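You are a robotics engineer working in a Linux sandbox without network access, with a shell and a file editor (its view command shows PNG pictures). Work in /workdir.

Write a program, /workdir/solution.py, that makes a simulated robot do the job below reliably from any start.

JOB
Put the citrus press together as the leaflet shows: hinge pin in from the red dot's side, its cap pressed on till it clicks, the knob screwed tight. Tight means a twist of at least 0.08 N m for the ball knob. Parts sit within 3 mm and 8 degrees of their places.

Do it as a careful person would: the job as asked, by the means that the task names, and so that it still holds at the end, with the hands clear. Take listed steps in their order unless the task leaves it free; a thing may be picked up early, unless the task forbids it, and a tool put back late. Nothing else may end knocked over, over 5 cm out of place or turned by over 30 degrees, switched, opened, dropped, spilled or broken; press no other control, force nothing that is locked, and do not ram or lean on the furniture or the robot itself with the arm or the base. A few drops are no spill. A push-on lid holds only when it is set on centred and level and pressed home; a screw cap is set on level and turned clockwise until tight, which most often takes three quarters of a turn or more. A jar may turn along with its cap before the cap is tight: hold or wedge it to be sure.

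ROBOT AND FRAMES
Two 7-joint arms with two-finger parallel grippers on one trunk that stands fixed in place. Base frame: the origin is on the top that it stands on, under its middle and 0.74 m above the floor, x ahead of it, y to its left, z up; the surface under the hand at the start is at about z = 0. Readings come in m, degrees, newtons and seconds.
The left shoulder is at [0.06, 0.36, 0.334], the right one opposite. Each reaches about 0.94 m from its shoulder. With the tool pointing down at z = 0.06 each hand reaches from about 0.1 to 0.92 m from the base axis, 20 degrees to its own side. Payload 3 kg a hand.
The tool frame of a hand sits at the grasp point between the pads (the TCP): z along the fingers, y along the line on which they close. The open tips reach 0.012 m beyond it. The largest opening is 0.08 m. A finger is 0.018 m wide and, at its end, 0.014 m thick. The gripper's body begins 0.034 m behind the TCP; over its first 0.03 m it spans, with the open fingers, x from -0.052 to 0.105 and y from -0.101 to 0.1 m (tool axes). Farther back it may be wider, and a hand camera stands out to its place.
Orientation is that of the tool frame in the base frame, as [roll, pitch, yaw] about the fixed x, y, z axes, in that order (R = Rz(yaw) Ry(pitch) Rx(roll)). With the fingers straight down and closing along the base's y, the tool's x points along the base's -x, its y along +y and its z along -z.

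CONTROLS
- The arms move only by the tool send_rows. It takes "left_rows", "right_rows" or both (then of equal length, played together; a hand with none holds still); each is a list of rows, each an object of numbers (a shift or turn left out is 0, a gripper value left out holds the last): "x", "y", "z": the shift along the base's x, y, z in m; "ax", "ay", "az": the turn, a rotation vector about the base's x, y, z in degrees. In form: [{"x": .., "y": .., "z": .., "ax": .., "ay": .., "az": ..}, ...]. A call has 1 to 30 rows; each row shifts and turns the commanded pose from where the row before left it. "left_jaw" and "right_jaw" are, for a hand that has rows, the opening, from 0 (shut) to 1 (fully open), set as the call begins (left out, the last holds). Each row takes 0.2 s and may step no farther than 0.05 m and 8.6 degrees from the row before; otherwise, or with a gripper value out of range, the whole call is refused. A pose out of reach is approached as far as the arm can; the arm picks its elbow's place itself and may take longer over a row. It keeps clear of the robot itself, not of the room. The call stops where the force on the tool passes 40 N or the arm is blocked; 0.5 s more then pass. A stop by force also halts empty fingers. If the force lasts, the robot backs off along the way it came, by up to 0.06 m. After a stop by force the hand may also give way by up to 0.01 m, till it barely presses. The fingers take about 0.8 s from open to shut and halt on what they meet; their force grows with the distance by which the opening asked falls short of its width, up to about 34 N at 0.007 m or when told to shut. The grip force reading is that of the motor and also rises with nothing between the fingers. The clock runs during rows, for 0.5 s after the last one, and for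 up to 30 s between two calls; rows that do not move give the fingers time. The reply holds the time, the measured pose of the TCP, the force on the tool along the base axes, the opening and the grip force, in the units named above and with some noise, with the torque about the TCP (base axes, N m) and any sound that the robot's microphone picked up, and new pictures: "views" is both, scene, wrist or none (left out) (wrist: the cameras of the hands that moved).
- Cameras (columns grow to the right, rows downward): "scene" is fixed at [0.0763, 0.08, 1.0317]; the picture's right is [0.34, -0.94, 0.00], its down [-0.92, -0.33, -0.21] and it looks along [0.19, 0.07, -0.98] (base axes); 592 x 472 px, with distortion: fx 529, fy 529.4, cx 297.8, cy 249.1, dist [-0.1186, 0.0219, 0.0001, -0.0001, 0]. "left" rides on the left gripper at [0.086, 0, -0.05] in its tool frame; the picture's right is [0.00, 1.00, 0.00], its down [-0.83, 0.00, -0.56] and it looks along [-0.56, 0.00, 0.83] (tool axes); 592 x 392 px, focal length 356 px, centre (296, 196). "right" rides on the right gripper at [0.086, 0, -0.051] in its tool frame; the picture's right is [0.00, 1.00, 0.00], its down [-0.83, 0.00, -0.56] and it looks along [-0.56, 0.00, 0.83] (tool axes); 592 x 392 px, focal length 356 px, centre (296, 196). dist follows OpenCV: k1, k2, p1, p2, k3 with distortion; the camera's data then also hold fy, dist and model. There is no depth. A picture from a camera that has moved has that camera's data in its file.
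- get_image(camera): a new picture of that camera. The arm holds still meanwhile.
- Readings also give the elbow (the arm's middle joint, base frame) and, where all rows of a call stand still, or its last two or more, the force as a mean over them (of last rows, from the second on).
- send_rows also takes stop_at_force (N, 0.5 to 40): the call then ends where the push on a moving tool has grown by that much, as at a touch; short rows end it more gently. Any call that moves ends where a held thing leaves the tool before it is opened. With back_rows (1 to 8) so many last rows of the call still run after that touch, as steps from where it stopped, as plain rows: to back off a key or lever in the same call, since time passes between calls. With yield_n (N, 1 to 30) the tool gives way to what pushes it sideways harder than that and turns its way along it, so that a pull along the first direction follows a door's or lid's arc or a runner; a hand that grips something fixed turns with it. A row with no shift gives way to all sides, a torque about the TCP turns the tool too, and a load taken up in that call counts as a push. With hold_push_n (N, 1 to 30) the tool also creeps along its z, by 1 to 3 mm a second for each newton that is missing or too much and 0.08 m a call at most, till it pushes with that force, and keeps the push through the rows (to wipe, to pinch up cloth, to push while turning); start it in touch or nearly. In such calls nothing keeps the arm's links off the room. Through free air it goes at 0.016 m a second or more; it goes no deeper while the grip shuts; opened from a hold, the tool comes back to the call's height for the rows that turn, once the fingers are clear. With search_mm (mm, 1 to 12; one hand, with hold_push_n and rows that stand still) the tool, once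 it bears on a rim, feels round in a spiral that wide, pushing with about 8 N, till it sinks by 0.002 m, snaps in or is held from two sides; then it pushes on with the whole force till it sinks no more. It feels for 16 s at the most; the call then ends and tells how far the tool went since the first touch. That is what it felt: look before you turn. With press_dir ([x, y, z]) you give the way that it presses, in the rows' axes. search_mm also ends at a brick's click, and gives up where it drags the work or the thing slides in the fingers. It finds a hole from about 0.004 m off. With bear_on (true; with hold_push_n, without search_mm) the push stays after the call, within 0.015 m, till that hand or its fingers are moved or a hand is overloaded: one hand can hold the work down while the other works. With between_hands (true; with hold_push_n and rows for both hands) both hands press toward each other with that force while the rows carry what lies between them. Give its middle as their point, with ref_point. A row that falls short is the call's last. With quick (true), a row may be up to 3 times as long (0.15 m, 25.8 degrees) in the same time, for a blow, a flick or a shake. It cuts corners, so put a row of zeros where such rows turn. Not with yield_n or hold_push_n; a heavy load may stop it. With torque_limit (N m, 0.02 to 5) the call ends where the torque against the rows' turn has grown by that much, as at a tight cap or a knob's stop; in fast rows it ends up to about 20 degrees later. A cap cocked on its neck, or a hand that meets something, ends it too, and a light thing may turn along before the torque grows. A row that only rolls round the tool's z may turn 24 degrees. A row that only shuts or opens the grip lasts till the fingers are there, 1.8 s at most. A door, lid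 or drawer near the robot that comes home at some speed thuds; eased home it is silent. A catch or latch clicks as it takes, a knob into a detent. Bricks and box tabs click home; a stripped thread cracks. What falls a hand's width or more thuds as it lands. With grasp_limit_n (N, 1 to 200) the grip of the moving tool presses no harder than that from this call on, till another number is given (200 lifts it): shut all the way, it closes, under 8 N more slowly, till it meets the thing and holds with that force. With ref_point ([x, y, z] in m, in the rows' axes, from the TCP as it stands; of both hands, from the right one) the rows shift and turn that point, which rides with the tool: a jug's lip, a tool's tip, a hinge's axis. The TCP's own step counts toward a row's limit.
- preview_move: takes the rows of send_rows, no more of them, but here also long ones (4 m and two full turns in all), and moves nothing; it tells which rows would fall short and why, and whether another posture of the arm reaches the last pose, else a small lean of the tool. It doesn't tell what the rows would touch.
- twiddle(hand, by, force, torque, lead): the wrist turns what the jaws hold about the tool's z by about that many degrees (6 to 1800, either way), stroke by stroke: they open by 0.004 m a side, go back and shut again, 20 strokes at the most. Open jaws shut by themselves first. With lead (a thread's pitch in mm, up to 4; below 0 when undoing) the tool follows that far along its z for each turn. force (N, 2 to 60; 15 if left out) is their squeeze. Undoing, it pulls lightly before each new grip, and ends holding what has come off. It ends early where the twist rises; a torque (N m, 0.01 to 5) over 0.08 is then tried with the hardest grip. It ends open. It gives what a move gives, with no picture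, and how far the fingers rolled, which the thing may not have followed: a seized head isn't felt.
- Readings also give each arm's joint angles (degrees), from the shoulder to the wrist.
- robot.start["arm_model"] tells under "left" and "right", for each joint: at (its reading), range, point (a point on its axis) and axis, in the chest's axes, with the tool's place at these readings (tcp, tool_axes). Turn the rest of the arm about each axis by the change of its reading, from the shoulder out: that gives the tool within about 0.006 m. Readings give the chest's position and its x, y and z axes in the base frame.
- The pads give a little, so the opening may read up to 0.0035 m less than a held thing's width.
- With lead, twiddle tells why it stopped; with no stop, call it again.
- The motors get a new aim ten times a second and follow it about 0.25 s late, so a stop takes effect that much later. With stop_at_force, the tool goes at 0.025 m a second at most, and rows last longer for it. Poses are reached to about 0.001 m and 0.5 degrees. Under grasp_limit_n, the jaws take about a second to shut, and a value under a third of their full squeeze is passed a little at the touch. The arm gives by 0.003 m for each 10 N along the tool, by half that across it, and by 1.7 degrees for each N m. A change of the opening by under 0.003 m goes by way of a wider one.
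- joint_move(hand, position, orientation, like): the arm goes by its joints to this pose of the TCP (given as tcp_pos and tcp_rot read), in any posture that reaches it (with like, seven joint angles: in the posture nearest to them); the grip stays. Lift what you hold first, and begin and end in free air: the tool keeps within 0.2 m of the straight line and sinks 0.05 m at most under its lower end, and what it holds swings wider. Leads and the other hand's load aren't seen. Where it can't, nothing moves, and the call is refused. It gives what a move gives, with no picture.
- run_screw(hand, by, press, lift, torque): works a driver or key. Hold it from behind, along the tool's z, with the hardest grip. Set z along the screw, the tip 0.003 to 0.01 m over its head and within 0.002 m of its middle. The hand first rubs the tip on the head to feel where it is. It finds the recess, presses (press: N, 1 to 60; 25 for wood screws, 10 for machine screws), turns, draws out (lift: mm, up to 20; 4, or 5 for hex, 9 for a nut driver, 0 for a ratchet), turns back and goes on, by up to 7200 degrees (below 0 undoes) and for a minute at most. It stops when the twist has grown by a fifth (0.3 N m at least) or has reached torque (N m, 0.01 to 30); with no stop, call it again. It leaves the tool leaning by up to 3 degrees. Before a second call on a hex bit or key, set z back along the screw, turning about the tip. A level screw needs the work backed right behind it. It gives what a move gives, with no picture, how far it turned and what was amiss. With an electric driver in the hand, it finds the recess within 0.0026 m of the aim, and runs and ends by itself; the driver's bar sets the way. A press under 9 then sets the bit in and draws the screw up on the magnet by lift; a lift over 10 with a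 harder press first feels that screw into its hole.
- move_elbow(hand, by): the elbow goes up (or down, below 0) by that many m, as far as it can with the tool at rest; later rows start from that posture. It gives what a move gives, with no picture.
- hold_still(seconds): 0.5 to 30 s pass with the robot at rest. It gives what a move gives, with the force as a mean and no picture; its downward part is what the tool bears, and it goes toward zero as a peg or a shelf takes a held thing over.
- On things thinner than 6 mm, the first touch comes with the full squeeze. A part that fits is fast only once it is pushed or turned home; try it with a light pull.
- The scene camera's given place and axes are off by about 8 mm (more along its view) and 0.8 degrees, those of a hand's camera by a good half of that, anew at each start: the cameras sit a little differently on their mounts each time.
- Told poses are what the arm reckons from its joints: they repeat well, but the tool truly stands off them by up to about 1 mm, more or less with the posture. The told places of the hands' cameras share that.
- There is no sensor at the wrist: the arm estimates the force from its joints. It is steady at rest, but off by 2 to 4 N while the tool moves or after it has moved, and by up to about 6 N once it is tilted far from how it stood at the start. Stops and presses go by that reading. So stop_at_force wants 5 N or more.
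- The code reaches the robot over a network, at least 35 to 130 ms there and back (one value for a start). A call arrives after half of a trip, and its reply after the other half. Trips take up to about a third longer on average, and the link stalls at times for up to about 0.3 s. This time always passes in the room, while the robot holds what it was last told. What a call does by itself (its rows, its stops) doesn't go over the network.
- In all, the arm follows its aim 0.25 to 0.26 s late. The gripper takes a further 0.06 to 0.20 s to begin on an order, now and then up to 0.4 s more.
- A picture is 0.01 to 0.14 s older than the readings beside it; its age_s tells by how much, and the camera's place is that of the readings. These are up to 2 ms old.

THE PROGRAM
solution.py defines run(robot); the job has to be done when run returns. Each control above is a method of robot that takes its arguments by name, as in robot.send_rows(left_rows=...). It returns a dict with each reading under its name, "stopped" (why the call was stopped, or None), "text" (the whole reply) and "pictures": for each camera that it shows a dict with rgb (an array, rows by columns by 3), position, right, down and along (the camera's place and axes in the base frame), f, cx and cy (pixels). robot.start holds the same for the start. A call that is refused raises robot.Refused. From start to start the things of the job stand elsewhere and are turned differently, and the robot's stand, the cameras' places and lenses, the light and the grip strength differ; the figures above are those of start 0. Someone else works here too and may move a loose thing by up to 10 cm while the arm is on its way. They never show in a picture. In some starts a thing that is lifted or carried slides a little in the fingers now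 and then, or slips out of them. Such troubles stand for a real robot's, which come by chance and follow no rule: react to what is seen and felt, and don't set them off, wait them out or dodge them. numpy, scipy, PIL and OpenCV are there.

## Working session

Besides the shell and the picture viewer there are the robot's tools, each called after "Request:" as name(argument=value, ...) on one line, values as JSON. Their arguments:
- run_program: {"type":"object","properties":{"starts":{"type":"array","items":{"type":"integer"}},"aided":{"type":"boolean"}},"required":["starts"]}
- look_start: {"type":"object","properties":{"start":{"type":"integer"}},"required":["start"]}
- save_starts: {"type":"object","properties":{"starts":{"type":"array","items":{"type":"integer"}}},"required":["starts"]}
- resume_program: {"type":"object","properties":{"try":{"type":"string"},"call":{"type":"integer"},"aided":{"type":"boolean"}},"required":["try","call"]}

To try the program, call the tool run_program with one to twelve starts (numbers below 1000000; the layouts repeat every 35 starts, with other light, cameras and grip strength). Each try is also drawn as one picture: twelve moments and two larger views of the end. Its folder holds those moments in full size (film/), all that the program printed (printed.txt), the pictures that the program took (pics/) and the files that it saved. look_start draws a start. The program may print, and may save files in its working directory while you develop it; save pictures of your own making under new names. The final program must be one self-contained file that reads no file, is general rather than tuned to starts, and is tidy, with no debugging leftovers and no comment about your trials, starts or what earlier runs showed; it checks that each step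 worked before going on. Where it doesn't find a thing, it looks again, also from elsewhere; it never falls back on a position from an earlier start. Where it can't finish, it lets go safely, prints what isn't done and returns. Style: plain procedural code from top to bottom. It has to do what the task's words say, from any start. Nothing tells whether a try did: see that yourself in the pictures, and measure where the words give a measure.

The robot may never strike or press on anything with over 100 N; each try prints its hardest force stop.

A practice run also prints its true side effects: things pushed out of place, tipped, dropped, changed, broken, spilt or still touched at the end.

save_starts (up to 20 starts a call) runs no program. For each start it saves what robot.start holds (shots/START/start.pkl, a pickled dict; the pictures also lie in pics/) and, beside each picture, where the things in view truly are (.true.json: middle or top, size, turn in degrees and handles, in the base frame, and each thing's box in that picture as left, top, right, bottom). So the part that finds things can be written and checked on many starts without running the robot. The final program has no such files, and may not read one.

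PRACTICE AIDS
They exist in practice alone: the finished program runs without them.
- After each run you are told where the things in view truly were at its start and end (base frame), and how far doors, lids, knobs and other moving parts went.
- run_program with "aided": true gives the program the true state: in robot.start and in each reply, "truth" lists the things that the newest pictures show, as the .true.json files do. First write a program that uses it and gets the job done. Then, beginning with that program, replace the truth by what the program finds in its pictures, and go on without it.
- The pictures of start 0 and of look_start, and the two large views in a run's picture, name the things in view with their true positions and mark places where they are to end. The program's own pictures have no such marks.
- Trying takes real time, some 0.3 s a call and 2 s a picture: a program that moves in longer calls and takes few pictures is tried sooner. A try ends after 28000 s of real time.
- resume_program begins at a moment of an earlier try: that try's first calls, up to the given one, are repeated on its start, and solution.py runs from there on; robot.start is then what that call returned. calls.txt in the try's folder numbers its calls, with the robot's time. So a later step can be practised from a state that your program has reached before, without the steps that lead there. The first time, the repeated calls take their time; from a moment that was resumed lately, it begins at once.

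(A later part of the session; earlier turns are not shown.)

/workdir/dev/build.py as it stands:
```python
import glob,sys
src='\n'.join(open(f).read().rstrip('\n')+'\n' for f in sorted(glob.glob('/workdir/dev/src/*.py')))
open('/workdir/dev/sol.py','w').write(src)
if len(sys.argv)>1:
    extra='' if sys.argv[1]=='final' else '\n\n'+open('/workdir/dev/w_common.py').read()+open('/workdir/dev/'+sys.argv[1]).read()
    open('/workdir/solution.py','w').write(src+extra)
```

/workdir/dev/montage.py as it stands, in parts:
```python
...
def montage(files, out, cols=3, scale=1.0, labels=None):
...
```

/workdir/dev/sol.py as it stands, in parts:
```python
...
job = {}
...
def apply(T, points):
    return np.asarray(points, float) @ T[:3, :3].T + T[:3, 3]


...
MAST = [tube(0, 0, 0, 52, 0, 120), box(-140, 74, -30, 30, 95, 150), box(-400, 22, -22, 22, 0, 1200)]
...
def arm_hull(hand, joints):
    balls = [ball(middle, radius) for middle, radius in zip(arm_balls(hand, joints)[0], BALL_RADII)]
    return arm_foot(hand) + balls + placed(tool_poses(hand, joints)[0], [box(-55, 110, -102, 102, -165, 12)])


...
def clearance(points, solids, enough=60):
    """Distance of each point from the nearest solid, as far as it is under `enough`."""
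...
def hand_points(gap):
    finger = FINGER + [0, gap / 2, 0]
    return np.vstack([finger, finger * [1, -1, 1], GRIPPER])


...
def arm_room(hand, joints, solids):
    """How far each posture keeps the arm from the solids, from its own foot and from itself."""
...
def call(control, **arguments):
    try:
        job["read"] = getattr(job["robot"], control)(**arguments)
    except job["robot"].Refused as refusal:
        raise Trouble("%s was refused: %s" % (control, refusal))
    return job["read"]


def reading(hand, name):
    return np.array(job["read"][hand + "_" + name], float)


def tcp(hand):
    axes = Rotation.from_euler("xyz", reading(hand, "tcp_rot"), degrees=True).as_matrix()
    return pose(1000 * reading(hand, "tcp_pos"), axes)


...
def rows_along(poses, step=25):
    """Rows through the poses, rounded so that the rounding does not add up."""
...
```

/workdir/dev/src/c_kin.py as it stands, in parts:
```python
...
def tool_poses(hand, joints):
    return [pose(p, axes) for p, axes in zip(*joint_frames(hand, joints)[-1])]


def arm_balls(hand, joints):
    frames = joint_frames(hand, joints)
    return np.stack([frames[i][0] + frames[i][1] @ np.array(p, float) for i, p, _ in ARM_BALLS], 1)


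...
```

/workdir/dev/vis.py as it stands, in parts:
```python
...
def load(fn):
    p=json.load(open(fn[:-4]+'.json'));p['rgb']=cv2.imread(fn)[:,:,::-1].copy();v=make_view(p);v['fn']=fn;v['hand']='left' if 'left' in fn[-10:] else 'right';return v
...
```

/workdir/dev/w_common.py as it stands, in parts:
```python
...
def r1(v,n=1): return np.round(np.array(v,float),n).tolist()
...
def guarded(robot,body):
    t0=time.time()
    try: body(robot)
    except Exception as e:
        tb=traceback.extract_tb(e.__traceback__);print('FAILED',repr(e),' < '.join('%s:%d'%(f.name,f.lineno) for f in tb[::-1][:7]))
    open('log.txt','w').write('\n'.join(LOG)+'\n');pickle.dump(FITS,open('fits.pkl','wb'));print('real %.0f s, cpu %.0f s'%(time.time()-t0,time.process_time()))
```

```bash
cd /workdir/dev && cat src/g_fit.py src/h_see.py src/i_find.py src/z_run.py
```

```text
# ---------------------------------------------------------------- fitting the shapes to pictures
# A thing in a view is a mesh with a chain: poses and names of unknown nudges that lead from the camera to it.

def nudge(x):
    return shift(*x[:3]) @ spin(*x[3:])


def resolve(chain, state):
    T, frames = np.eye(4), {}
    for link in chain:
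        if isinstance(link, str):
            frames[link] = T
            link = nudge(state[link]) if link in state else np.eye(4)
        T = T @ link
    return T, frames


def new_view(hand, reply):
    picture = reply["pictures"][hand]
    rgb = np.asarray(picture["rgb"], np.float32)
    soft = cv2.GaussianBlur(rgb, (0, 0), 0.7)
    red, green, blue = cv2.split(soft)
    return dict(hand=hand, tool=tcp(hand), gap=gap(hand), rgb=rgb, f=picture["f"], size=np.array(rgb.shape[1::-1]),
                centre=np.array([picture["cx"], picture["cy"]]) - 0.5,
                layers=cv2.merge([soft.mean(2), 1.5 * (red - green), 1.2 * (green - blue)]))


def look(hand):
    send(hand, np.repeat(STILL, 2, 0), views="wrist")
    return new_view(hand, job["read"])


def project(view, points):
    return points[..., :2] / np.maximum(points[..., 2:], 1) * view["f"] + view["centre"]


def sample(image, pixels):
    x, y = pixels.astype(np.float32).reshape(len(pixels), -1, 2).transpose(2, 0, 1)
    values = cv2.remap(image, x, y, cv2.INTER_LINEAR, borderMode=cv2.BORDER_REPLICATE)
    return values.reshape(pixels.shape[:-1] + image.shape[2:])


def facing(shape, T):
    return ((inv(T)[:3, 3] - shape["points"][shape["faces"][:, 0]]) * shape["normals"]).sum(1) > 0


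def hidden(view, points, scene):
    pixels, covered = project(view, points), np.zeros(len(points), bool)
    for shape, T in scene:
        corners = apply(T, shape["points"])
        spots = project(view, corners)
        near = np.flatnonzero((pixels > spots.min(0)).all(1) & (pixels < spots.max(0)).all(1) & ~covered)
        if not len(near):
            continue
        faces = shape["faces"][facing(shape, T)]
        M = np.concatenate([spots[faces], np.ones((len(faces), 3, 1))], 2)
        good = (corners[faces, 2] > 8).all(1) & (abs(np.linalg.det(M)) > 0.05)
        faces, M = faces[good], np.linalg.inv(M[good])
        shares = [np.column_stack([pixels[near], np.ones(len(near))]) @ M[:, :, k].T for k in range(3)]
        i, j = np.nonzero((shares[0] > 0) & (shares[1] > 0) & (shares[2] > 0))
        depth = 1 / sum(shares[k][i, j] / corners[faces[j, k], 2] for k in range(3))
        covered[near[i[depth < points[near[i], 2] - 0.8]]] = True
    return covered


def outline(view, shape, T, others=(), step=3.5):
    """Points, in the camera's frame, on the edges of a shape that show, and the edges' normals in the picture."""
    a, b = facing(shape, T)[shape["sides"].T]
    ends = apply(T, shape["points"])[shape["edges"][(a != b) | (a & shape["crease"])]]
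    ends = ends[(ends[:, :, 2] > 20).all(1)]
    run = project(view, ends[:, 1]) - project(view, ends[:, 0])
    length = np.linalg.norm(run, axis=1) + 1e-9
    marks = np.arange(step / 2, length.sum(), step)
    edge = np.searchsorted(np.cumsum(length), marks)
    share = ((np.cumsum(length)[edge] - marks) / length[edge])[:, None]
    points = ends[edge, 0] * share + ends[edge, 1] * (1 - share)
    pixels = project(view, points)
    keep = np.flatnonzero((pixels > 4).all(1) & (pixels < view["size"] - 5).all(1))
    keep = keep[~hidden(view, points[keep], [(shape, T), *others])]
    return points[keep], (run[edge, ::-1] * [1, -1] / length[edge, None])[keep]


def find_edges(view, pixels, normals, width):
    """How far along its normal the nearest clear edge lies from each pixel, and how clear that edge is."""
    offsets = np.arange(-np.ceil(2.5 * width) - 1.5, np.ceil(2.5 * width) + 1.6, 0.5)
    lines = pixels[:, None] + offsets[:, None] * normals[:, None]
    along = (normals[:, ::-1] * [1, -1])[:, None]
    profile = np.mean([sample(view["layers"], lines + k * along) for k in (-2, -1, 0, 1, 2)], 0)
    slope = np.linalg.norm(profile[:, 3:] - profile[:, :-3], axis=2) / 1.5 / (profile[:, :, :1].mean(1) + 25)
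    offsets, inner = offsets[1:-4] + 0.75, slope[:, 1:-1]
    score = (inner >= slope[:, :-2]) * (inner > slope[:, 2:]) * inner / (inner + 0.08)
    best = (score * np.exp(-0.5 * (offsets / width) ** 2)).argmax(1)
    a, b, c = [slope[np.arange(len(best)), best + k] for k in range(3)]
    found = offsets[best] + 0.25 * np.clip((a - c) / np.minimum(a - 2 * b + c, -1e-9), -1, 1)
    return found, score.any(1) * b ** 2 / (b ** 2 + 0.05 ** 2)


def scene_of(view, state):
    """The shapes of a view in the camera's frame, with the frames of their nudges."""
    return [(MESH[name], *resolve(chain, state)) for name, chain in view["things"]]


def edges_of(view, state, name):
    """For each thing of that name in the view: its outline, and the frames of its nudges."""
    scene = scene_of(view, state)
    for i, (shape, T, frames) in enumerate(scene):
        if view["things"][i][0] == name:
            others = [other[:2] for k, other in enumerate(scene) if k != i
                      and {name, view["things"][k][0]} != {"pad", "finger"} and view["things"][k][0] != "pad"]
            points, normals = outline(view, shape, T, others)
            if len(points) > 4:
                yield points, normals, frames


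def fit(views, names, spread, widths=(4, 3, 2, 1.5, 1, 1), state=None):
    """Finds the nudges that lay the named things' outlines on the pictures' edges.

    `spread` tells how large each nudge is likely to be. Gives the nudges and the share of each outline that was seen.
    """
    keys = list(spread)
    state = {key: np.array((state or {}).get(key, np.zeros(6)), float) for key in keys}
    stiffness = 1 / np.maximum(np.concatenate([spread[key] for key in keys]), 1e-3) ** 2
    for width in widths:
        slopes, misses, weights, owners = [np.zeros((0, 6 * len(keys)))], [[]], [[]], []
        for view in views:
            for name in names:
                for points, normals, frames in edges_of(view, state, name):
                    miss, weight = find_edges(view, project(view, points), normals, width)
                    pull = np.column_stack([normals, -(normals * points[:, :2]).sum(1) / points[:, 2]])
                    pull *= view["f"] / points[:, 2:]
                    slope = np.zeros((len(points), len(keys), 6))
                    for key, F in frames.items():
                        if key in spread:
                            twist = np.radians(np.cross(points - F[:3, 3] - F[:3, :3] @ state[key][:3], pull))
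                            slope[:, keys.index(key)] = np.hstack([pull @ F[:3, :3], twist @ F[:3, :3]])
                    slopes.append(slope.reshape(len(points), -1))
                    misses.append(miss)
                    weights.append(weight)
                    owners += [name] * len(points)
        J, miss, weight = np.vstack(slopes), np.concatenate(misses), np.concatenate(weights)
        x, change = np.concatenate([state[key] for key in keys]), np.zeros(J.shape[1])
        for _ in range(4):
            trust = weight / (1 + ((miss - J @ change) / (0.7 * width)) ** 2) ** 2 / (2 * width) ** 2
            change = np.linalg.solve((J.T * trust) @ J + np.diag(stiffness), J.T @ (trust * miss) - stiffness * x)
        state = dict(zip(keys, (x + change).reshape(-1, 6)))
    seen = weight * (abs(miss - J @ change) < 1.2)
    return state, {name: seen[np.array(owners) == name].sum() / max(owners.count(name), 20) for name in names}


def edge_maps(view):
    """How clear an edge there is near each pixel, for eight directions of its normal."""
    if "edge_maps" not in view:
        light = cv2.blur(view["layers"][:, :, 0], (7, 7)) + 25
        dx, dy = [cv2.Sobel(view["layers"], cv2.CV_32F, *order) / 8 for order in ((1, 0), (0, 1))]
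        maps = []
        for angle in np.arange(8) * np.pi / 8:
            across, along = [np.linalg.norm(dx * float(np.cos(a)) + dy * float(np.sin(a)), axis=2) / light
                             for a in (angle, angle + np.pi / 2)]
            clear = np.maximum(across - along, 0) ** 2
            clear = cv2.dilate(clear / (clear + 0.05 ** 2), np.ones((2, 2), np.uint8), anchor=(0, 0))
            maps.append(cv2.GaussianBlur(clear, (0, 0), 0.8))
        view["edge_maps"] = np.pad(np.array(maps), ((0, 0), (1, 1), (1, 1)))
    return view["edge_maps"]


def edge_score(view, pixels, normals):
    direction = np.round(np.arctan2(normals[..., 1], normals[..., 0]) * 8 / np.pi).astype(int) % 8
    x, y = np.moveaxis(np.clip(pixels.astype(int) + 1, 0, view["size"] + 1), -1, 0)
    return edge_maps(view)[direction, y, x].mean(-1)


def sweep(view, name, key, reach, turns, step):
    """The nudge under which a thing's outline meets most edges, from a grid of shifts and a list of turns."""
    axes = [np.arange(-(r // step), r // step + 1) * step for r in reach]
    shifts = np.stack(np.meshgrid(*axes), -1).reshape(-1, 3)
    best, top = np.zeros(6), -1
    for turn in turns:
        for points, normals, frames in edges_of(view, {key: np.array([0, 0, 0, *turn])}, name):
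            every = len(points) // 250 + 1
            moved = points[::every] + (shifts @ frames[key][:3, :3].T)[:, None]
            score = edge_score(view, project(view, moved), normals[::every]) * min(1, len(points) / 30)
            score *= 1 - 0.1 * np.linalg.norm(shifts, axis=1) / max(reach)
            if score.max() > top:
                best, top = np.array([*shifts[score.argmax()], *turn]), score.max()
    return {key: best}

# ---------------------------------------------------------------- measuring where things are

# How far a thing may lie from where it is thought to be: x, y, z and the turns about them, in its own frame.
ON_TABLE = {"stand": (5, 5, 0, 0, 0, 4), "cup": (5, 5, 0, 0, 0, 0), "funnel": (5, 5, 0, 0, 0, 8),
            "reamer": (5, 5, 0, 0, 0, 0), "lever": (5, 5, 0, 1, 1, 4), "pin": (5, 5, 0.3, 0, 0.5, 8),
            "cap": (5, 5, 0.3, 0, 0, 8), "knob": (5, 5, 0, 0, 0, 0), "rest": (5, 5, 0, 0, 0, 4)}
IN_FINGERS = (2, 0.3, 2, 0.7, 4, 1)
ARM_ERROR = (0.7, 0.7, 0.7, 0.1, 0.1, 0.1)
CAMERA_ERROR = (3, 3, 3, 0.5, 0.5, 0.5)


def furnish(view, slack="slack"):
    """Puts the fingers and all known things into a view."""
    eye = ["lens", job["eye"][view["hand"]]]
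    room, things = eye + [slack, inv(view["tool"])], []
    for side in (0, 180):
        things += [(name, eye + [spin(z=side) @ shift(y=view["gap"] / 2)]) for name in ("finger", "pad")]
    for name, T in job["at"].items():
        if name == job["held"]:
            things.append((name, eye + [name, job["in_hand"]]))
        elif name in job["mounted"][1:]:
            things.append((name, room + [job["at"]["stand"], "stand", inv(job["at"]["stand"]) @ T, name]))
        else:
            things.append((name, room + [T, name]))
    view["things"] = things
    return view


def adopt(view, state, names):
    """Takes over the fitted poses of the named things; what is mounted goes along with the stand."""
    for name, chain in view["things"]:
        if name in names or "stand" in names and name in job["mounted"]:
            T = inv(job["eye"][view["hand"]]) @ resolve(chain, state)[0]
            if name == job["held"]:
                job["in_hand"] = T
            job["at"][name] = view["tool"] @ T


def about_z(angles):
    return [(0, 0, angle) for angle in angles]


def locate(view, name, reach=14):
    """Measures a thing that stands near its known place, and tells how well it showed."""
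    names = job["mounted"] if name == "stand" else [name]
    furnish(view)
    turns = about_z([0] if name in ROUND else [-6, -3, 0, 3, 6])
    state = sweep(view, name, name, (reach, reach, 0), turns, 1.0)
    spread = {name: np.array(ON_TABLE[name]) * 3, "slack": ARM_ERROR}
    state, seen = fit([view], [name], spread, (3, 2, 1.5, 1, 1), state)
    if seen[name] > 0.3:
        adopt(view, state, [name])
    return seen[name]


def calibrate(hand):
    """Finds how the camera truly sits on the hand, from the pads and from several sides of the stand."""
    views, middle = [], apply(job["at"]["stand"], MIDDLE["stand"])
    park(OTHER[hand])
    jaws(hand, 80)
    for side in (90, 180, 270):
        poses = [(looking_at(tool((0, 0, 0), side + turn, tilt), middle, 250, 195), abs(turn) / 30 + abs(tilt - 15) / 30)
                 for turn in (-40, -20, 0, 20, 40) for tilt in (-15, 0, 15, 30, 45)]
        if visit(hand, poses):
            views.append(look(hand))
    state, spread = {}, {"lens": CAMERA_ERROR, "stand": ON_TABLE["stand"]}
    for i, view in enumerate(views):
        furnish(view, "slack %d" % i)
        spread["slack %d" % i] = ARM_ERROR
    state, seen = fit(views, ["stand", "pad"], spread, (9, 7, 5, 4, 3, 2, 1.5, 1, 1))
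    if seen["stand"] < 0.3:
        raise Trouble("the stand is not where it was")
    job["eye"][hand] = nudge(state["lens"]) @ job["eye"][hand]
    job["at"]["stand"] = job["at"]["stand"] @ nudge(state["stand"])
    job["calibrated"].append(hand)

# ---------------------------------------------------------------- finding things on the table

def look_down(hand, x, y, height):
    poses = [(looking_at(tool((0, 0, 0), heading, 34), (x, y, 0), height, 0), abs(heading - 180) / 20)
             for heading in range(90, 271, 15)]
    return [look(hand)] if visit(hand, poses) else []


def overview():
    park("right")
    views = look_down("left", 310, 200, 500) + look_down("left", 310, 520, 500)
    park("left")
    return views + look_down("right", 310, -120, 500)

def begin(robot):
    job.clear()
    job.update(robot=robot, read=robot.start, at={}, held=None, in_hand=None, mounted=["stand"], calibrated=[],
               eye={hand: inv(CAMERA) for hand in SIDE}, clutter=[box(100, 800, -900, 900, 0, 280)])
    for hand in SIDE:
        move(hand, raised(tcp(hand), max(0, 360 - tcp(hand)[2, 3])))
```

```bash
cd /workdir/dev && cat w_common.py w_survey.py w_probe.py devtools.py offline.py showfit.py t_all.py t_why.py montage.py; ls ../runs; tail -20 ../runs/012_start4/log.txt
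```

```text
import sys; sys.path.insert(0,'/workdir/dev')
import devtools,offline,pickle,time,traceback
LOG=[];FITS=[]
def note(*a):
    LOG.append(' '.join(str(x) for x in a))
def r1(v,n=1): return np.round(np.array(v,float),n).tolist()
_call=call
def call(control,**a):
    hand=a.get('hand') or ('left' if 'left_rows' in a else 'right')
    short={k:(v if 'rows' not in k else '%d rows sum %s'%(len(v),r1(np.array([list(r.values()) for r in v]).sum(0)*[1e3,1e3,1e3,1,1,1]))) for k,v in a.items() if k not in('hand','orientation','position')}
    if 'like' in short: short['like']=r1(short['like'],0)
    who='/'.join(f.name for f in traceback.extract_stack()[-5:-1] if f.name not in('send','run','<module>'))
    try: r=_call(control,**a)
    except Trouble as e:
        note('REFUSED',who,hand,short,'from',r1(reading(hand,'joint angles'),0));raise
    job['calls']=job.get('calls',0)+1
    extra=[l for l in r['text'].split('\n') if any(w in l.lower() for w in('sound','heard','click','thud','crack','stopp','short','felt','twid','roll'))]
    note('#%d %.0fs'%(job['calls'],r['t']),who,hand[0],short,'->',r1(tcp(hand)[:3,3]),'gap',r1(gap(hand)),'F',r1(reading(hand,'ft_force')),*(['J',r1(reading(hand,'joint angles'),0)] if control=='joint_move' else []),r['stopped'] or '',*extra)
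    return r
_fit=fit
def fit(views,names,spread,widths=(4,3,2,1.5,1,1),state=None):
    r=_fit(views,names,spread,widths,state)
    note('   FIT%d'%len(FITS),traceback.extract_stack()[-2].name,{k:r1(v,2) for k,v in r[0].items() if not k.startswith('slack ')},{k:round(float(v),2) for k,v in r[1].items()})
    FITS.append(([devtools.slim(v) for v in views],names,spread,widths,state,r));return r
def use_truth(robot):
    d,s=devtools.which_layout(robot);offline.setup(s)
    job['at']=dict(offline.job['at']);job['clutter']=offline.job['clutter'];return s
def checkpoint(tag):
    pickle.dump({k:v for k,v in job.items() if k not in('robot','read')},open('cp_%s.pkl'%tag,'wb'));print('checkpoint',tag,'call',job.get('calls'))
def restore(robot,path):
    job.clear();job.update(pickle.load(open(path,'rb')),robot=robot,read=robot.start)
def guarded(robot,body):
    t0=time.time()
    try: body(robot)
    except Exception as e:
        tb=traceback.extract_tb(e.__traceback__);print('FAILED',repr(e),' < '.join('%s:%d'%(f.name,f.lineno) for f in tb[::-1][:7]))
    open('log.txt','w').write('\n'.join(LOG)+'\n');pickle.dump(FITS,open('fits.pkl','wb'));print('real %.0f s, cpu %.0f s'%(time.time()-t0,time.process_time()))
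def body(robot):
    begin(robot)
    views=overview()
    s=use_truth(robot)
    pickle.dump(dict(layout=s,views=[devtools.slim(v) for v in views]),open('survey.pkl','wb'))
    for hand in('right','left'): calibrate(hand)
def run(robot): guarded(robot,body)
def body(robot):
    job.update(robot=robot,read=robot.start);h='right';q0=reading(h,'joint angles')
    q1=np.array([66,39,10,85,-20,46,45.] if q0[0]>30 else [-10,34,89,135,-52,40,-156.])
    T=tool_poses(h,q1)[0];print('goal',r1(T[:3,3]),'balls',r1(arm_balls(h,q1)[0][[5,6,8,10,13]],0))
    rows=rows_along([tcp(h),T],45)
    print(robot.preview_move(right_rows=[dict(zip(("x","y","z","ax","ay","az"),(r/[1e3,1e3,1e3,1,1,1]).tolist())) for r in rows])['text'][:700])
    for f in(1,.8,.6,.4,.2,.4,.6,.8,1):
        q=q0+f*(q1-q0);T=tool_poses(h,q)[0]
        try:
            call('joint_move',hand=h,position=(T[:3,3]/1e3).tolist(),orientation=Rotation.from_matrix(T[:3,:3]).as_euler('xyz',degrees=True).tolist(),like=q.tolist());print(f,'ok',r1(T[:3,3],0),r1(reading(h,'joint angles')-q,0))
        except Trouble as e: print(f,'refused',r1(T[:3,3],0))
def run(robot): guarded(robot,body)
"""Helpers for practice runs: truth, logs."""
import sys,pickle,numpy as np,os,time
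sys.path.insert(0,'/workdir/dev')
import layouts
def which_layout(robot):
    T={t['name']:t for t in robot.start['truth']};best=None
    for s in layouts.STARTS:
        L=layouts.truth(s);d=[np.linalg.norm(np.array(L[n]['centre'])-T[n]['centre']) for n in T if n in L]
        if d and(best is None or np.median(d)<best[0]): best=(np.median(d),s)
    return best
def slim(view): return {k:(v.astype(np.uint8) if k=='rgb' else v) for k,v in view.items() if k not in('layers','edge_maps')}
from sol import *
import layouts
NAME={'green press stand':'stand','juice cup':'cup','juice funnel':'funnel','reamer cone':'reamer','press lever':'lever','hinge pin':'pin','pin cap':'cap','ball knob':'knob','pin rest':'rest','citrus press leaflet':'leaflet'}
def from_truth(things):
    at={};T={NAME[t['name']]:t for t in things if t['name'] in NAME}
    for n,t in T.items():
        x,y,z=np.array(t['centre'])*1e3;yaw=t['yaw']
        if n=='funnel': at[n]=flat(x,y,yaw)@shift(-13)
        elif n=='pin': at[n]=flat(x,y,yaw-11,z)
        elif n=='cap': at[n]=flat(x,y,yaw-157,z)
        elif n=='leaflet': at[n]=flat(x,y,yaw+90)@shift(-96.5)
        else: at[n]=flat(x,y,yaw)
    if 'rest' not in at and 'pin' in at: at['rest']=at['pin']@shift(-17.6,0,-20)
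    return at
def setup(s):
    job.clear();job['at']=from_truth(layouts.truth(s).values());job['clutter']=[]
    if 'reamer' not in job['at']: job['at']['reamer']=flat(420,280)
    job['mounted']=['stand']
    L=job['at'].pop('leaflet');job['clutter']=leaflet_hull(L)+leaflet_hull(shift(L[0,3],L[1,3]-550))
def tilt_of(G): return round(np.degrees(np.arcsin(G[2,0])))
import sys,pickle
from sol import *
from PIL import Image
from montage import montage
def revive(v):
    v=dict(v);rgb=v['rgb'].astype(np.float32);job['read']={v['hand']+'_tcp_pos':[0,0,0],v['hand']+'_tcp_rot':[0,0,0],v['hand']+'_finger_gap':0}
    n=new_view(v['hand'],dict(pictures={v['hand']:dict(rgb=rgb,f=v['f'],cx=296,cy=196)}));v['layers']=n['layers'];v['rgb']=rgb;return v
def draw(v,state,names,k=1,crop=None):
    im=cv2.resize(v['rgb'].astype(np.uint8),None,fx=k,fy=k,interpolation=cv2.INTER_CUBIC)
    for name in names:
        for P,N,F in edges_of(v,state,name):
            uv=project(v,P);d,w=find_edges(v,uv,N,1)
            for u,dd,ww in zip(uv,d,w): cv2.circle(im,tuple(np.round(((u+0.5)*k-0.5)*16).astype(int)),13,(0,255,255) if abs(dd)<1.2 and ww>.3 else (255,0,255),-1,cv2.LINE_AA,4)
    if crop: im=im[int(crop[1]*k):int(crop[3]*k),int(crop[0]*k):int(crop[2]*k)]
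    return Image.fromarray(im)
if __name__=='__main__':
    import glob
    F=pickle.load(open(glob.glob('/workdir/runs/'+sys.argv[1]+'*/fits.pkl')[0],'rb'));k=float(sys.argv[2]);ims=[];lab=[]
    for a in sys.argv[3:]:
        i,*c=a.split(':');views,names,spread,widths,s0,(st,seen)=F[int(i)]
        for v in views: ims.append(draw(revive(v),st,names,k,[int(x) for x in c[0].split(',')] if c else None));lab.append(i)
    montage(ims,'/workdir/dev/m1.png',min(len(ims),max(1,1900//max(i.width for i in ims))),1,lab)
from offline import *
import time,sys
for s in [int(a) for a in sys.argv[1:]] or layouts.STARTS:
    setup(s);out=[];t0=time.time()
    for n in PLACE:
        p=plan_transfer(n,[job['at'][n]],lambda g:ways_to_mount(n,g),True)
        out.append('%s %s'%(n[:3],'%s%3d %3.1f+%3.1f'%(p['hand'][0],tilt_of(p['grasp']),p['take']['cost'],p['put']['cost']) if p else '------------'))
        job['at'][n]=job['at']['stand']@PLACE[n];job['mounted'].append(n)
    print('%2d'%s,'|'.join(out),'%.0fs'%(time.time()-t0),flush=True)
from offline import *
import sys
s=int(sys.argv[1]);name=sys.argv[2];setup(s)
for n in PLACE:
    if n==name: break
    job['at'][n]=job['at']['stand']@PLACE[n];job['mounted'].append(n)
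print(s,name,'part',np.round(job['at'][name][:2,3]),round(yaw_of(job['at'][name])),'stand',np.round(job['at']['stand'][:2,3]),round(yaw_of(job['at']['stand'])))
def why(opts,gap):
    res=[]
    for o in opts:
        pts=hand_points(gap);d={n:room_along(o['path'],pts,placed(T,HULL[n])) for n,T in job['at'].items() if n in HULL and n!=name}
        d['leaf']=room_along(o['path'],pts,job['clutter']);d['table']=room_along(o['path'],pts,[TABLE]);d['fix']=room_along(o['path'],pts,MAST)
        d['foot']=room_along(o['path'],pts,arm_foot('left'))-10
        arms=[round(float(follow(h,o['path'],obstacles([name])+arm_foot(OTHER[h]))[0]),1) for h in SIDE]
        res.append((min(arms)+4*float(squeeze_cost(min(d.values()),2,16)),-min(d.values()),{n:round(v) for n,v in d.items() if v<12},arms))
    return min(res,key=lambda r:r[:2])[2:]
for g,c in grasps(name):
    print('  tilt',tilt_of(g),'take',why(ways_to_take(name,job['at'][name],g),OPENING[name]),'put',why(ways_to_mount(name,g),WIDTH[name]+8))
import sys, numpy as np
from PIL import Image, ImageDraw
def montage(files, out, cols=3, scale=1.0, labels=None):
    ims=[Image.open(f).convert('RGB') if isinstance(f,str) else f for f in files]
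    w=max(i.width for i in ims); h=max(i.height for i in ims)
    w=int(w*scale);h=int(h*scale)
    rows=(len(ims)+cols-1)//cols
    M=Image.new('RGB',(w*cols,h*rows))
    for k,i in enumerate(ims):
        i=i.resize((int(i.width*scale),int(i.height*scale)),Image.LANCZOS)
        d=ImageDraw.Draw(i); d.text((3,3),str(labels[k]) if labels else (files[k][-28:] if isinstance(files[k],str) else ''),fill=(255,255,0))
        M.paste(i,((k%cols)*w,(k//cols)*h))
    M.save(out)
if __name__=='__main__':
    montage(sys.argv[4:],sys.argv[1],int(sys.argv[2]),float(sys.argv[3]))
003_start5
004_start0
005_start28
006_start0
007_start0
008_start0
008_start2
008_start5
009_start2
009_start5
010_start5
011_start2
012_start1
012_start12
012_start15
012_start2
012_start22
012_start24
012_start28
012_start33
012_start4
012_start5
012_start6
012_start9
#5 8s overview/look_down/visit/swing l {'like': [8.0, -22.0, -6.0, 133.0, 5.0, 85.0, 3.0]} -> [436.2, 327.9, 375.7] gap 80.1 F [1.3, 0.8, 0.5] J [7.0, -22.0, -5.0, 133.0, 5.0, 84.0, 3.0] 
#6 10s overview/look_down/visit/swing l {'like': [34.0, -20.0, -11.0, 127.0, 10.0, 104.0, 24.0]} -> [351.1, 199.7, 410.2] gap 80.1 F [1.1, 0.5, 1.1] J [32.0, -20.0, -10.0, 127.0, 10.0, 104.0, 24.0] 
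#7 11s overview/look_down/look l {'left_rows': '2 rows sum [0.0, 0.0, 0.0, 0.0, 0.0, 0.0]', 'views': 'wrist'} -> [351.2, 200.1, 410.2] gap 80.1 F [1.4, 0.1, 1.6] 
#8 12s overview/look_down/visit/swing l {'like': [5.0, -20.0, -4.0, 127.0, -1.0, 105.0, 1.0]} -> [388.4, 360.5, 405.7] gap 80.1 F [1.3, -1.6, 0.9] J [5.0, -20.0, -4.0, 127.0, -1.0, 105.0, 1.0] 
#9 14s overview/look_down/visit/swing l {'like': [-22.0, -20.0, 1.0, 126.0, -12.0, 105.0, -21.0]} -> [351.4, 520.8, 410.1] gap 80.1 F [0.6, -1.7, 1.0] J [-22.0, -20.0, 1.0, 126.0, -12.0, 105.0, -21.0] 
#10 15s overview/look_down/look l {'left_rows': '2 rows sum [0.0, 0.0, 0.0, 0.0, 0.0, 0.0]', 'views': 'wrist'} -> [351.7, 520.3, 410.2] gap 80.1 F [1.1, -1.3, 1.5] 
#11 17s body/overview/park/swing l {'like': [-50.0, -12.0, 0.0, 117.0, -6.0, 91.0, -10.0]} -> [325.1, 703.6, 419.2] gap 80.1 F [0.9, -0.8, 0.6] J [-48.0, -12.0, -1.0, 117.0, -6.0, 91.0, -10.0] 
#12 19s body/overview/park/swing l {'like': [-78.0, -5.0, 0.0, 108.0, 0.0, 77.0, 0.0]} -> [170.9, 883.3, 443.0] gap 80.1 F [0.7, -1.5, 0.1] J [-77.0, -5.0, -1.0, 108.0, 0.0, 77.0, 0.0] 
#13 21s overview/look_down/visit/swing r {'like': [-8.0, -18.0, 5.0, 121.0, 9.0, 92.0, 14.0]} -> [466.7, -349.0, 428.4] gap 80.1 F [0.0, -1.6, 1.0] J [-8.0, -18.0, 5.0, 121.0, 9.0, 92.0, 14.0] 
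#14 22s overview/look_down/visit/swing r {'like': [18.0, -14.0, 11.0, 121.0, 18.0, 103.0, 27.0]} -> [351.5, -120.2, 410.5] gap 80.1 F [0.1, -0.9, -0.8] J [17.0, -14.0, 12.0, 121.0, 18.0, 103.0, 27.0] 
#15 24s overview/look_down/look r {'right_rows': '2 rows sum [0.0, 0.0, 0.0, 0.0, 0.0, 0.0]', 'views': 'wrist'} -> [351.9, -120.7, 410.5] gap 80.1 F [-0.6, -0.3, -0.6] 
#16 24s body/calibrate/jaws r {'right_rows': '2 rows sum [0.0, 0.0, 0.0, 0.0, 0.0, 0.0]', 'grasp_limit_n': 200, 'right_jaw': 1.0} -> [351.9, -120.7, 410.5] gap 80.1 F [-0.6, -0.8, -0.5] 
#17 27s body/calibrate/visit/swing r {'like': [24.0, 10.0, 22.0, 103.0, 1.0, 82.0, -46.0]} -> [440.6, 41.9, 341.4] gap 80.1 F [-0.5, 0.2, 0.5] J [26.0, 10.0, 20.0, 103.0, 2.0, 82.0, -46.0] 
#18 30s body/calibrate/visit/swing r {'like': [32.0, 34.0, 33.0, 85.0, -16.0, 60.0, -119.0]} -> [440.5, 248.4, 277.9] gap 80.1 F [-0.8, -0.4, 2.1] J [32.0, 34.0, 33.0, 85.0, -16.0, 61.0, -119.0] 
#19 32s body/calibrate/visit/swing r {'like': [39.0, 58.0, 43.0, 68.0, -32.0, 39.0, -192.0]} -> [380.9, 418.7, 232.3] gap 80.1 F [0.1, -0.3, 0.8] J [38.0, 58.0, 44.0, 68.0, -32.0, 39.0, -192.0] 
#20 33s body/calibrate/look r {'right_rows': '2 rows sum [0.0, 0.0, 0.0, 0.0, 0.0, 0.0]', 'views': 'wrist'} -> [380.9, 418.8, 232.4] gap 80.1 F [0.4, -0.8, 0.6] 
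#21 35s body/calibrate/visit/swing r {'like': [40.0, 43.0, 48.0, 69.0, -41.0, 46.0, -131.0]} -> [324.5, 424.2, 422.3] gap 80.1 F [1.1, -0.4, 0.7] J [40.0, 42.0, 48.0, 69.0, -40.0, 46.0, -131.0] 
#22 38s body/calibrate/visit/swing r {'like': [39.0, 39.0, 48.0, 69.0, -55.0, 53.0, -47.0]} -> [367.0, 396.0, 443.2] gap 80.1 F [-0.9, -0.3, -0.8] J [39.0, 39.0, 47.0, 70.0, -53.0, 53.0, -47.0] 
#23 41s body/calibrate/visit/swing r {'like': [38.0, 36.0, 47.0, 69.0, -69.0, 61.0, 37.0]} -> [415.0, 362.1, 478.9] gap 80.1 F [0.3, -1.6, 1.0] J [40.0, 35.0, 44.0, 70.0, -66.0, 59.0, 37.0] 
REFUSED body/calibrate/visit/swing right {'like': [42.0, 58.0, 51.0, 69.0, -57.0, 63.0, 57.0]} from [40.0, 35.0, 44.0, 70.0, -66.0, 59.0, 37.0]
```

View /workdir/start0/pics/000_scene.png

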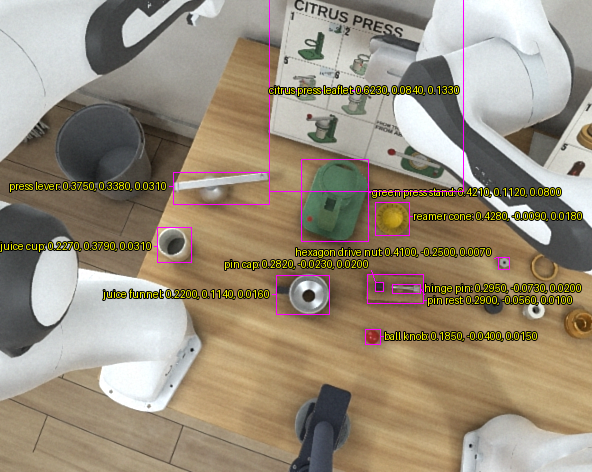

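```bash
cd /workdir/dev && cat > t_sv.py <<'EOF'
import sys,pickle,glob
from PIL import Image
from montage import montage
ims=[];lab=[]
for s in sys.argv[1:]:
    S=pickle.load(open(glob.glob('/workdir/runs/%s/survey.pkl'%s)[0],'rb'))
    for v in S['views']: ims.append(Image.fromarray(v['rgb']));lab.append(s)
montage(ims,'m1.png',3,1,lab)
EOF
python3 t_sv.py 012_start1 012_start4 012_start9 012_start22; cat layouts.py; ls ../shots | head -50
```

```text
import json,pickle,numpy as np,glob
NAMES=['green press stand','juice cup','juice funnel','reamer cone','press lever','hinge pin','pin cap','ball knob','pin rest','citrus press leaflet']
def truth(s):
    T={}
    for c in ('scene','left','right'):
        for t in json.load(open(f'/workdir/shots/{s}/pics/000_{c}.true.json'))['things']: T[t['name']]=t
    return T
def start(s): return pickle.load(open(f'/workdir/shots/{s}/start.pkl','rb'))
STARTS=[s for s in range(35) if s!=13]
if __name__=='__main__':
  for s in STARTS:
    T=truth(s); d=start(s)
    def f(n,y=True):
        if n not in T: return '      -       '
        t=T[n]; return '%4d,%4d'%(t['centre'][0]*1000,t['centre'][1]*1000)+(',%4d'%t['yaw'] if y else '')
    print('%2d'%s,'S',f(NAMES[0]),'C',f(NAMES[1],0),'F',f(NAMES[2]),'R',f(NAMES[3],0),'L',f(NAMES[4]),'P',f(NAMES[5]),'K',f(NAMES[7],0),'Lf',f(NAMES[9],0))
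  for s in STARTS:
    d=start(s);p=d['pictures']
    print(s,np.round(d['left_tcp_pos'],2),np.round(d['right_tcp_pos'],2),'cam',np.round(p['scene']['position'],2),int(p['scene']['f']),p['scene']['rgb'].shape[:2],int(p['left']['f']),int(p['right']['f']),p['left']['rgb'].shape[:2],d['chest position'],d['arm_model']['left']['point'][0], 'dist' in p['left'])
0
1
10
11
12
14
15
16
17
18
19
2
20
21
22
23
24
25
26
27
28
29
3
30
31
32
33
34
4
5
6
7
8
9
```

View /workdir/dev/m1.png

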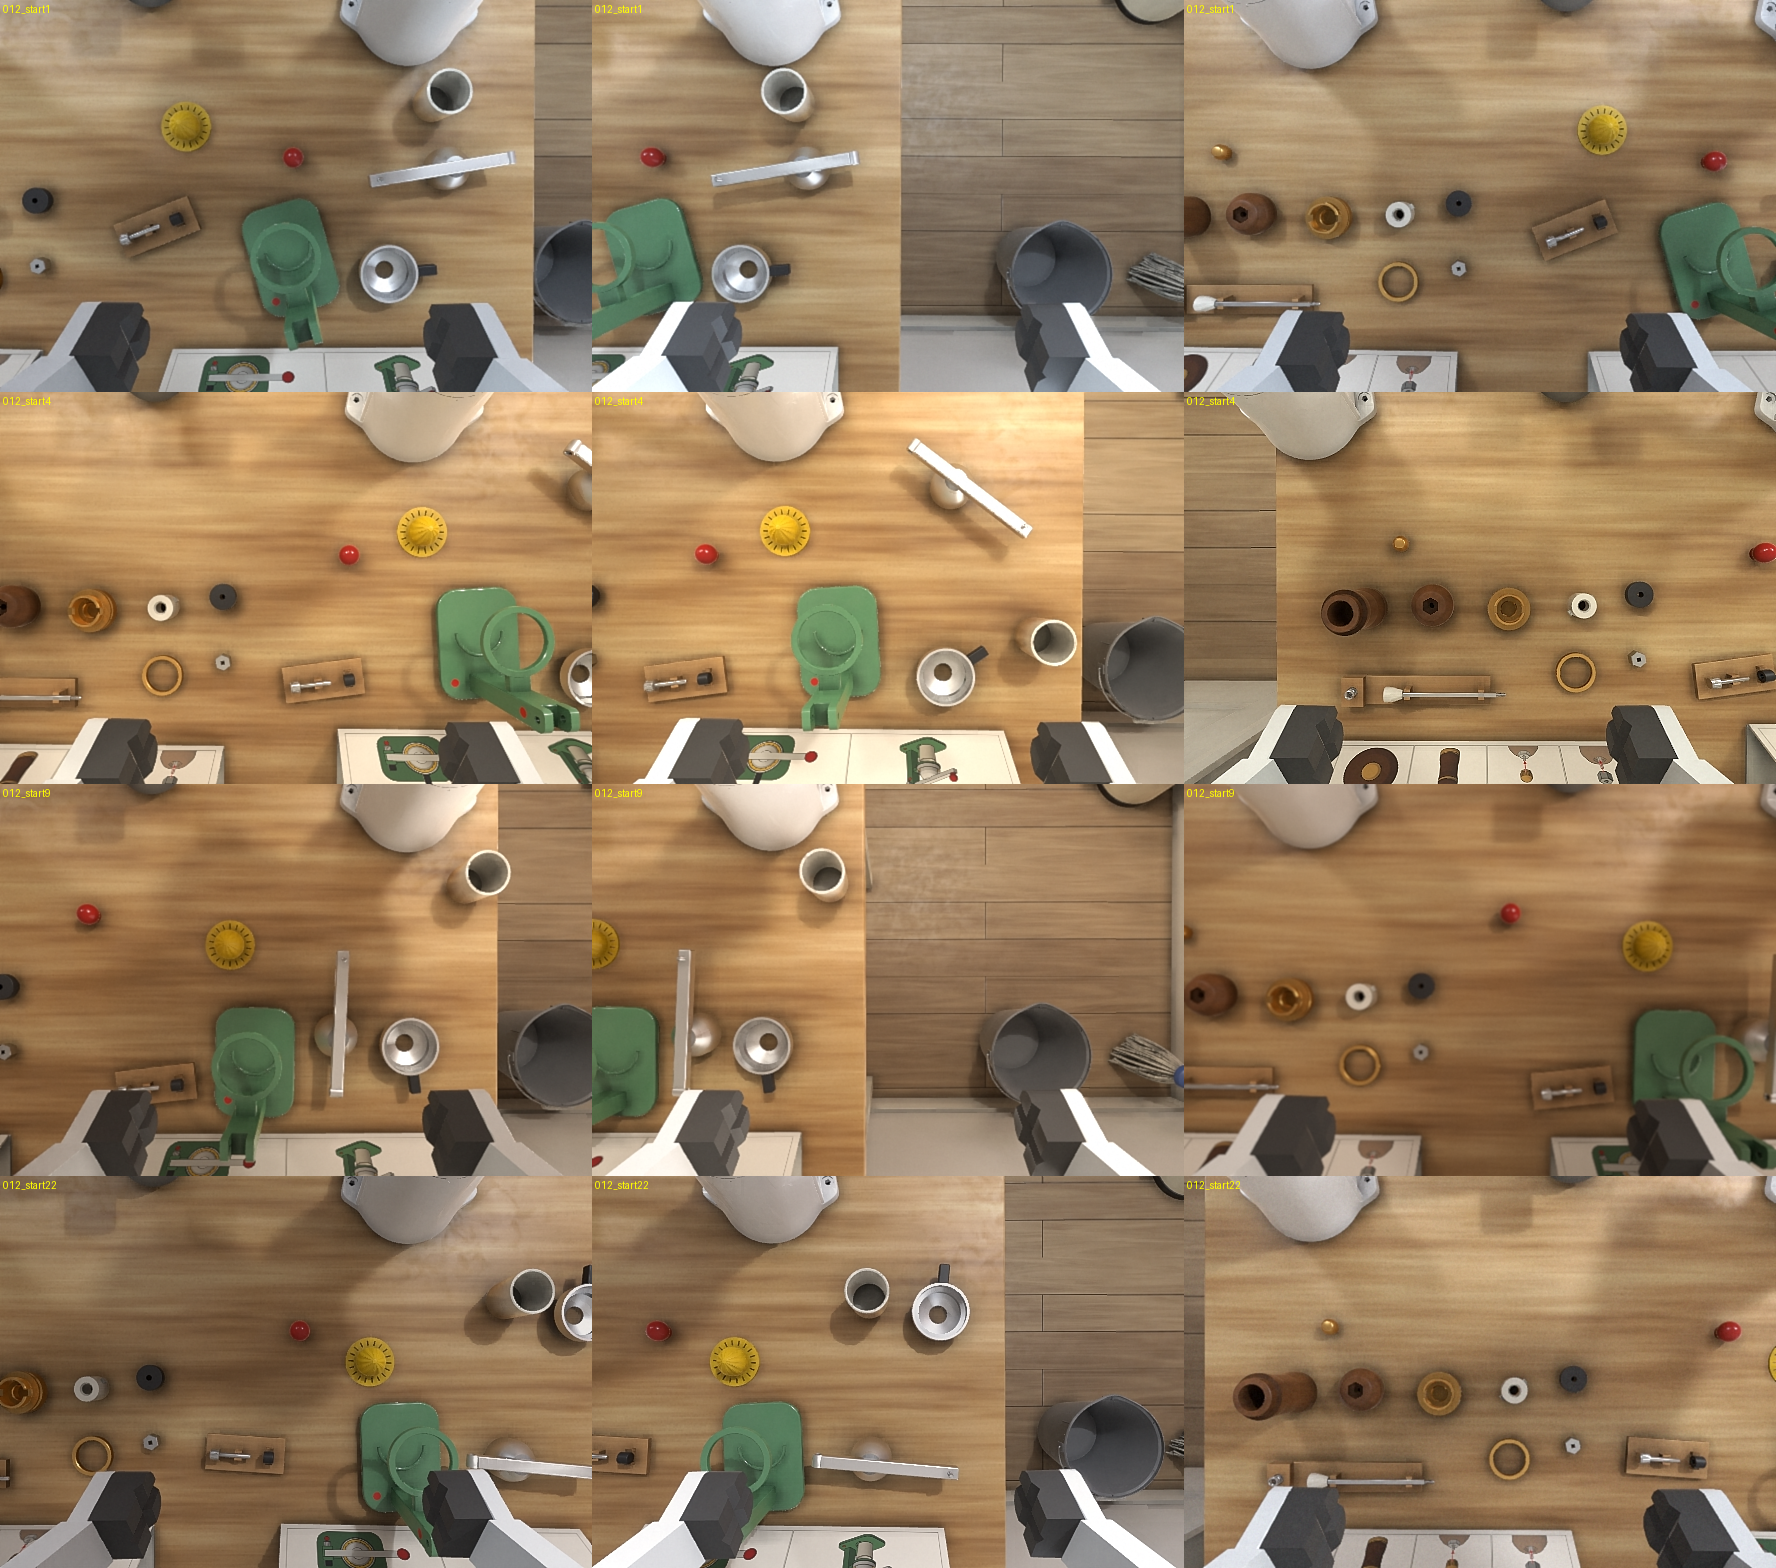

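```bash
cd /workdir/dev && cat > w_probe.py <<'EOF'
def body(robot):
    job.update(robot=robot,read=robot.start);h='right';q0=reading(h,'joint angles')
    q1=np.array([42.0, 58.0, 51.0, 69.0, -57.0, 63.0, 57.0])
    T=tool_poses(h,q1)[0];print('goal',r1(T[:3,3]),'balls',r1(arm_balls(h,q1)[0][[5,6,8,10,13,15]],0))
    rows=rows_along([tcp(h),T],45)
    print(robot.preview_move(right_rows=[dict(zip(("x","y","z","ax","ay","az"),(r/[1e3,1e3,1e3,1,1,1]).tolist())) for r in rows])['text'][:700])
    for f in(1,.8,.6,.4,.2,.4,.6,.8,1):
        q=q0+f*(q1-q0);T=tool_poses(h,q)[0]
        idle=arm_hull('left',reading('left','joint angles'))
        print(f,'room arm',r1(arm_room(h,q[None],idle)),r1(arm_room(h,q[None],MAST)),'hand',r1(clearance(apply(T,hand_points(80)),idle,200).min()),end=' ')
        try:
            call('joint_move',hand=h,position=(T[:3,3]/1e3).tolist(),orientation=Rotation.from_matrix(T[:3,:3]).as_euler('xyz',degrees=True).tolist(),like=q.tolist());print('ok',r1(T[:3,3],0),r1(reading(h,'joint angles')-q,0))
        except Trouble as e: print('refused',r1(T[:3,3],0),str(e)[:150])
def run(robot): guarded(robot,body)
EOF
python3 build.py w_probe.py; cat ../runs/012_start4/printed.txt; tail -3 ../runs/012_start4/calls.txt
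```

```text
FAILED Trouble('joint_move was refused: it found no way there; nothing moved') call:587 < call:988 < swing:663 < visit:675 < calibrate:939 < body:1018 < guarded:1009
real 42 s, cpu 1 s
21 35.1 s joint_move
22 37.9 s joint_move
23 40.6 s joint_move
```

Request:
resume_program(try="012_start4", call=23)

```text
start 4: the program ran to its end; ended at 48 s after 10 calls; force stops 0; side effects: none; picture: runs/013_start4/film.png
truly, at the start (base frame, m): green press stand middle [0.381, 0.451, 0.08], turned -86.0 degrees; juice cup middle [0.372, 0.721, 0.031], turned -9.0 degrees; juice funnel middle [0.416, 0.605, 0.016], turned 124.0 degrees; reamer cone middle [0.228, 0.374, 0.018], turned 130.0 degrees; press lever middle [0.179, 0.62, 0.031], turned 143.0 degrees; hinge pin middle [0.437, 0.22, 0.02], turned -71.0 degrees; pin cap middle [0.43, 0.272, 0.02], turned 75.0 degrees; ball knob middle [0.262, 0.271, 0.015], turned 125.0 degrees; citrus press leaflet middle [0.599, 0.469, 0.133], turned -90.0 degrees; salt mill leaflet middle [0.624, -0.11, 0.133], turned -90.0 degrees; brass band middle [0.43, 0.015, 0.004], turned -90.0 degrees; hexagon drive nut middle [0.41, 0.1, 0.007], turned -80.0 degrees; burr ring middle [0.335, 0.02, 0.014], turned -55.0 degrees; mill foot middle [0.34, -0.08, 0.015], turned -90.0 degrees; guide bush middle [0.32, 0.1, 0.009], turned -90.0 degrees; mill spindle middle [0.455, -0.166, 0.027], turned -90.0 degrees
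truly, at the end (base frame, m): green press stand middle [0.381, 0.451, 0.08], turned -86.0 degrees; juice cup middle [0.372, 0.721, 0.031], turned -9.0 degrees; juice funnel middle [0.416, 0.605, 0.016], turned 124.0 degrees; reamer cone middle [0.228, 0.374, 0.018], turned 130.0 degrees; press lever middle [0.179, 0.62, 0.031], turned 143.0 degrees; hinge pin middle [0.437, 0.22, 0.02], turned -71.0 degrees; pin cap middle [0.43, 0.272, 0.02], turned 75.0 degrees; ball knob middle [0.262, 0.271, 0.015], turned 125.0 degrees; pin rest middle [0.435, 0.238, 0.01], turned -82.0 degrees; citrus press leaflet middle [0.599, 0.469, 0.133], turned -90.0 degrees; guide bush middle [0.32, 0.1, 0.009], turned -90.0 degrees; hexagon drive nut middle [0.41, 0.1, 0.007], turned -80.0 degrees; burr ring middle [0.335, 0.02, 0.014], turned -55.0 degrees
goal [311.7, 392.1, 208.6] balls [[277.0, -125.0, 421.0], [197.0, -104.0, 494.0], [290.0, 14.0, 479.0], [218.0, 130.0, 424.0], [282.0, 271.0, 396.0], [264.0, 351.0, 442.0]]
right hand would fall short: row 7 (row 7: the arm would meet the other arm; short by 0.042 m and 5.0 degrees; no clear posture reaches the last pose from here; it does with the tool turned by [11.0, 9.0, 4.0] degrees about the base axes)
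1 room arm [15.5] [68.0] hand 56.9 refused [312.0, 392.0, 209.0] joint_move was refused: it found no way there; nothing moved
0.8 room arm [39.2] [68.0] hand 67.6 ok [339.0, 392.0, 259.0] [1.0, -1.0, -3.0, 1.0, 3.0, -1.0, -0.0]
0.6 room arm [66.5] [68.0] hand 84.2 ok [363.0, 390.0, 311.0] [1.0, -1.0, -3.0, 0.0, 2.0, -1.0, -1.0]
0.4 room arm [68.0] [68.0] hand 104.2 ok [384.0, 384.0, 366.0] [1.0, -1.0, -2.0, 1.0, 2.0, -1.0, -0.0]
0.2 room arm [68.0] [68.0] hand 130.3 ok [401.0, 375.0, 422.0] [1.0, -1.0, -2.0, 0.0, 1.0, -0.0, -0.0]
0.4 room arm [68.0] [68.0] hand 104.2 ok [384.0, 384.0, 366.0] [1.0, -0.0, -1.0, 0.0, 1.0, -0.0, -0.0]
0.6 room arm [66.5] [68.0] hand 84.2 ok [363.0, 390.0, 311.0] [2.0, -1.0, -3.0, 0.0, 2.0, -1.0, -1.0]
0.8 room arm [39.1] [68.0] hand 67.6 ok [339.0, 392.0, 259.0] [2.0, -2.0, -5.0, 0.0, 4.0, -2.0, -1.0]
1 room arm [15.5] [68.0] hand 57.0 refused [312.0, 392.0, 209.0] joint_move was refused: it found no way there; nothing moved
real 13 s, cpu 1 s
```

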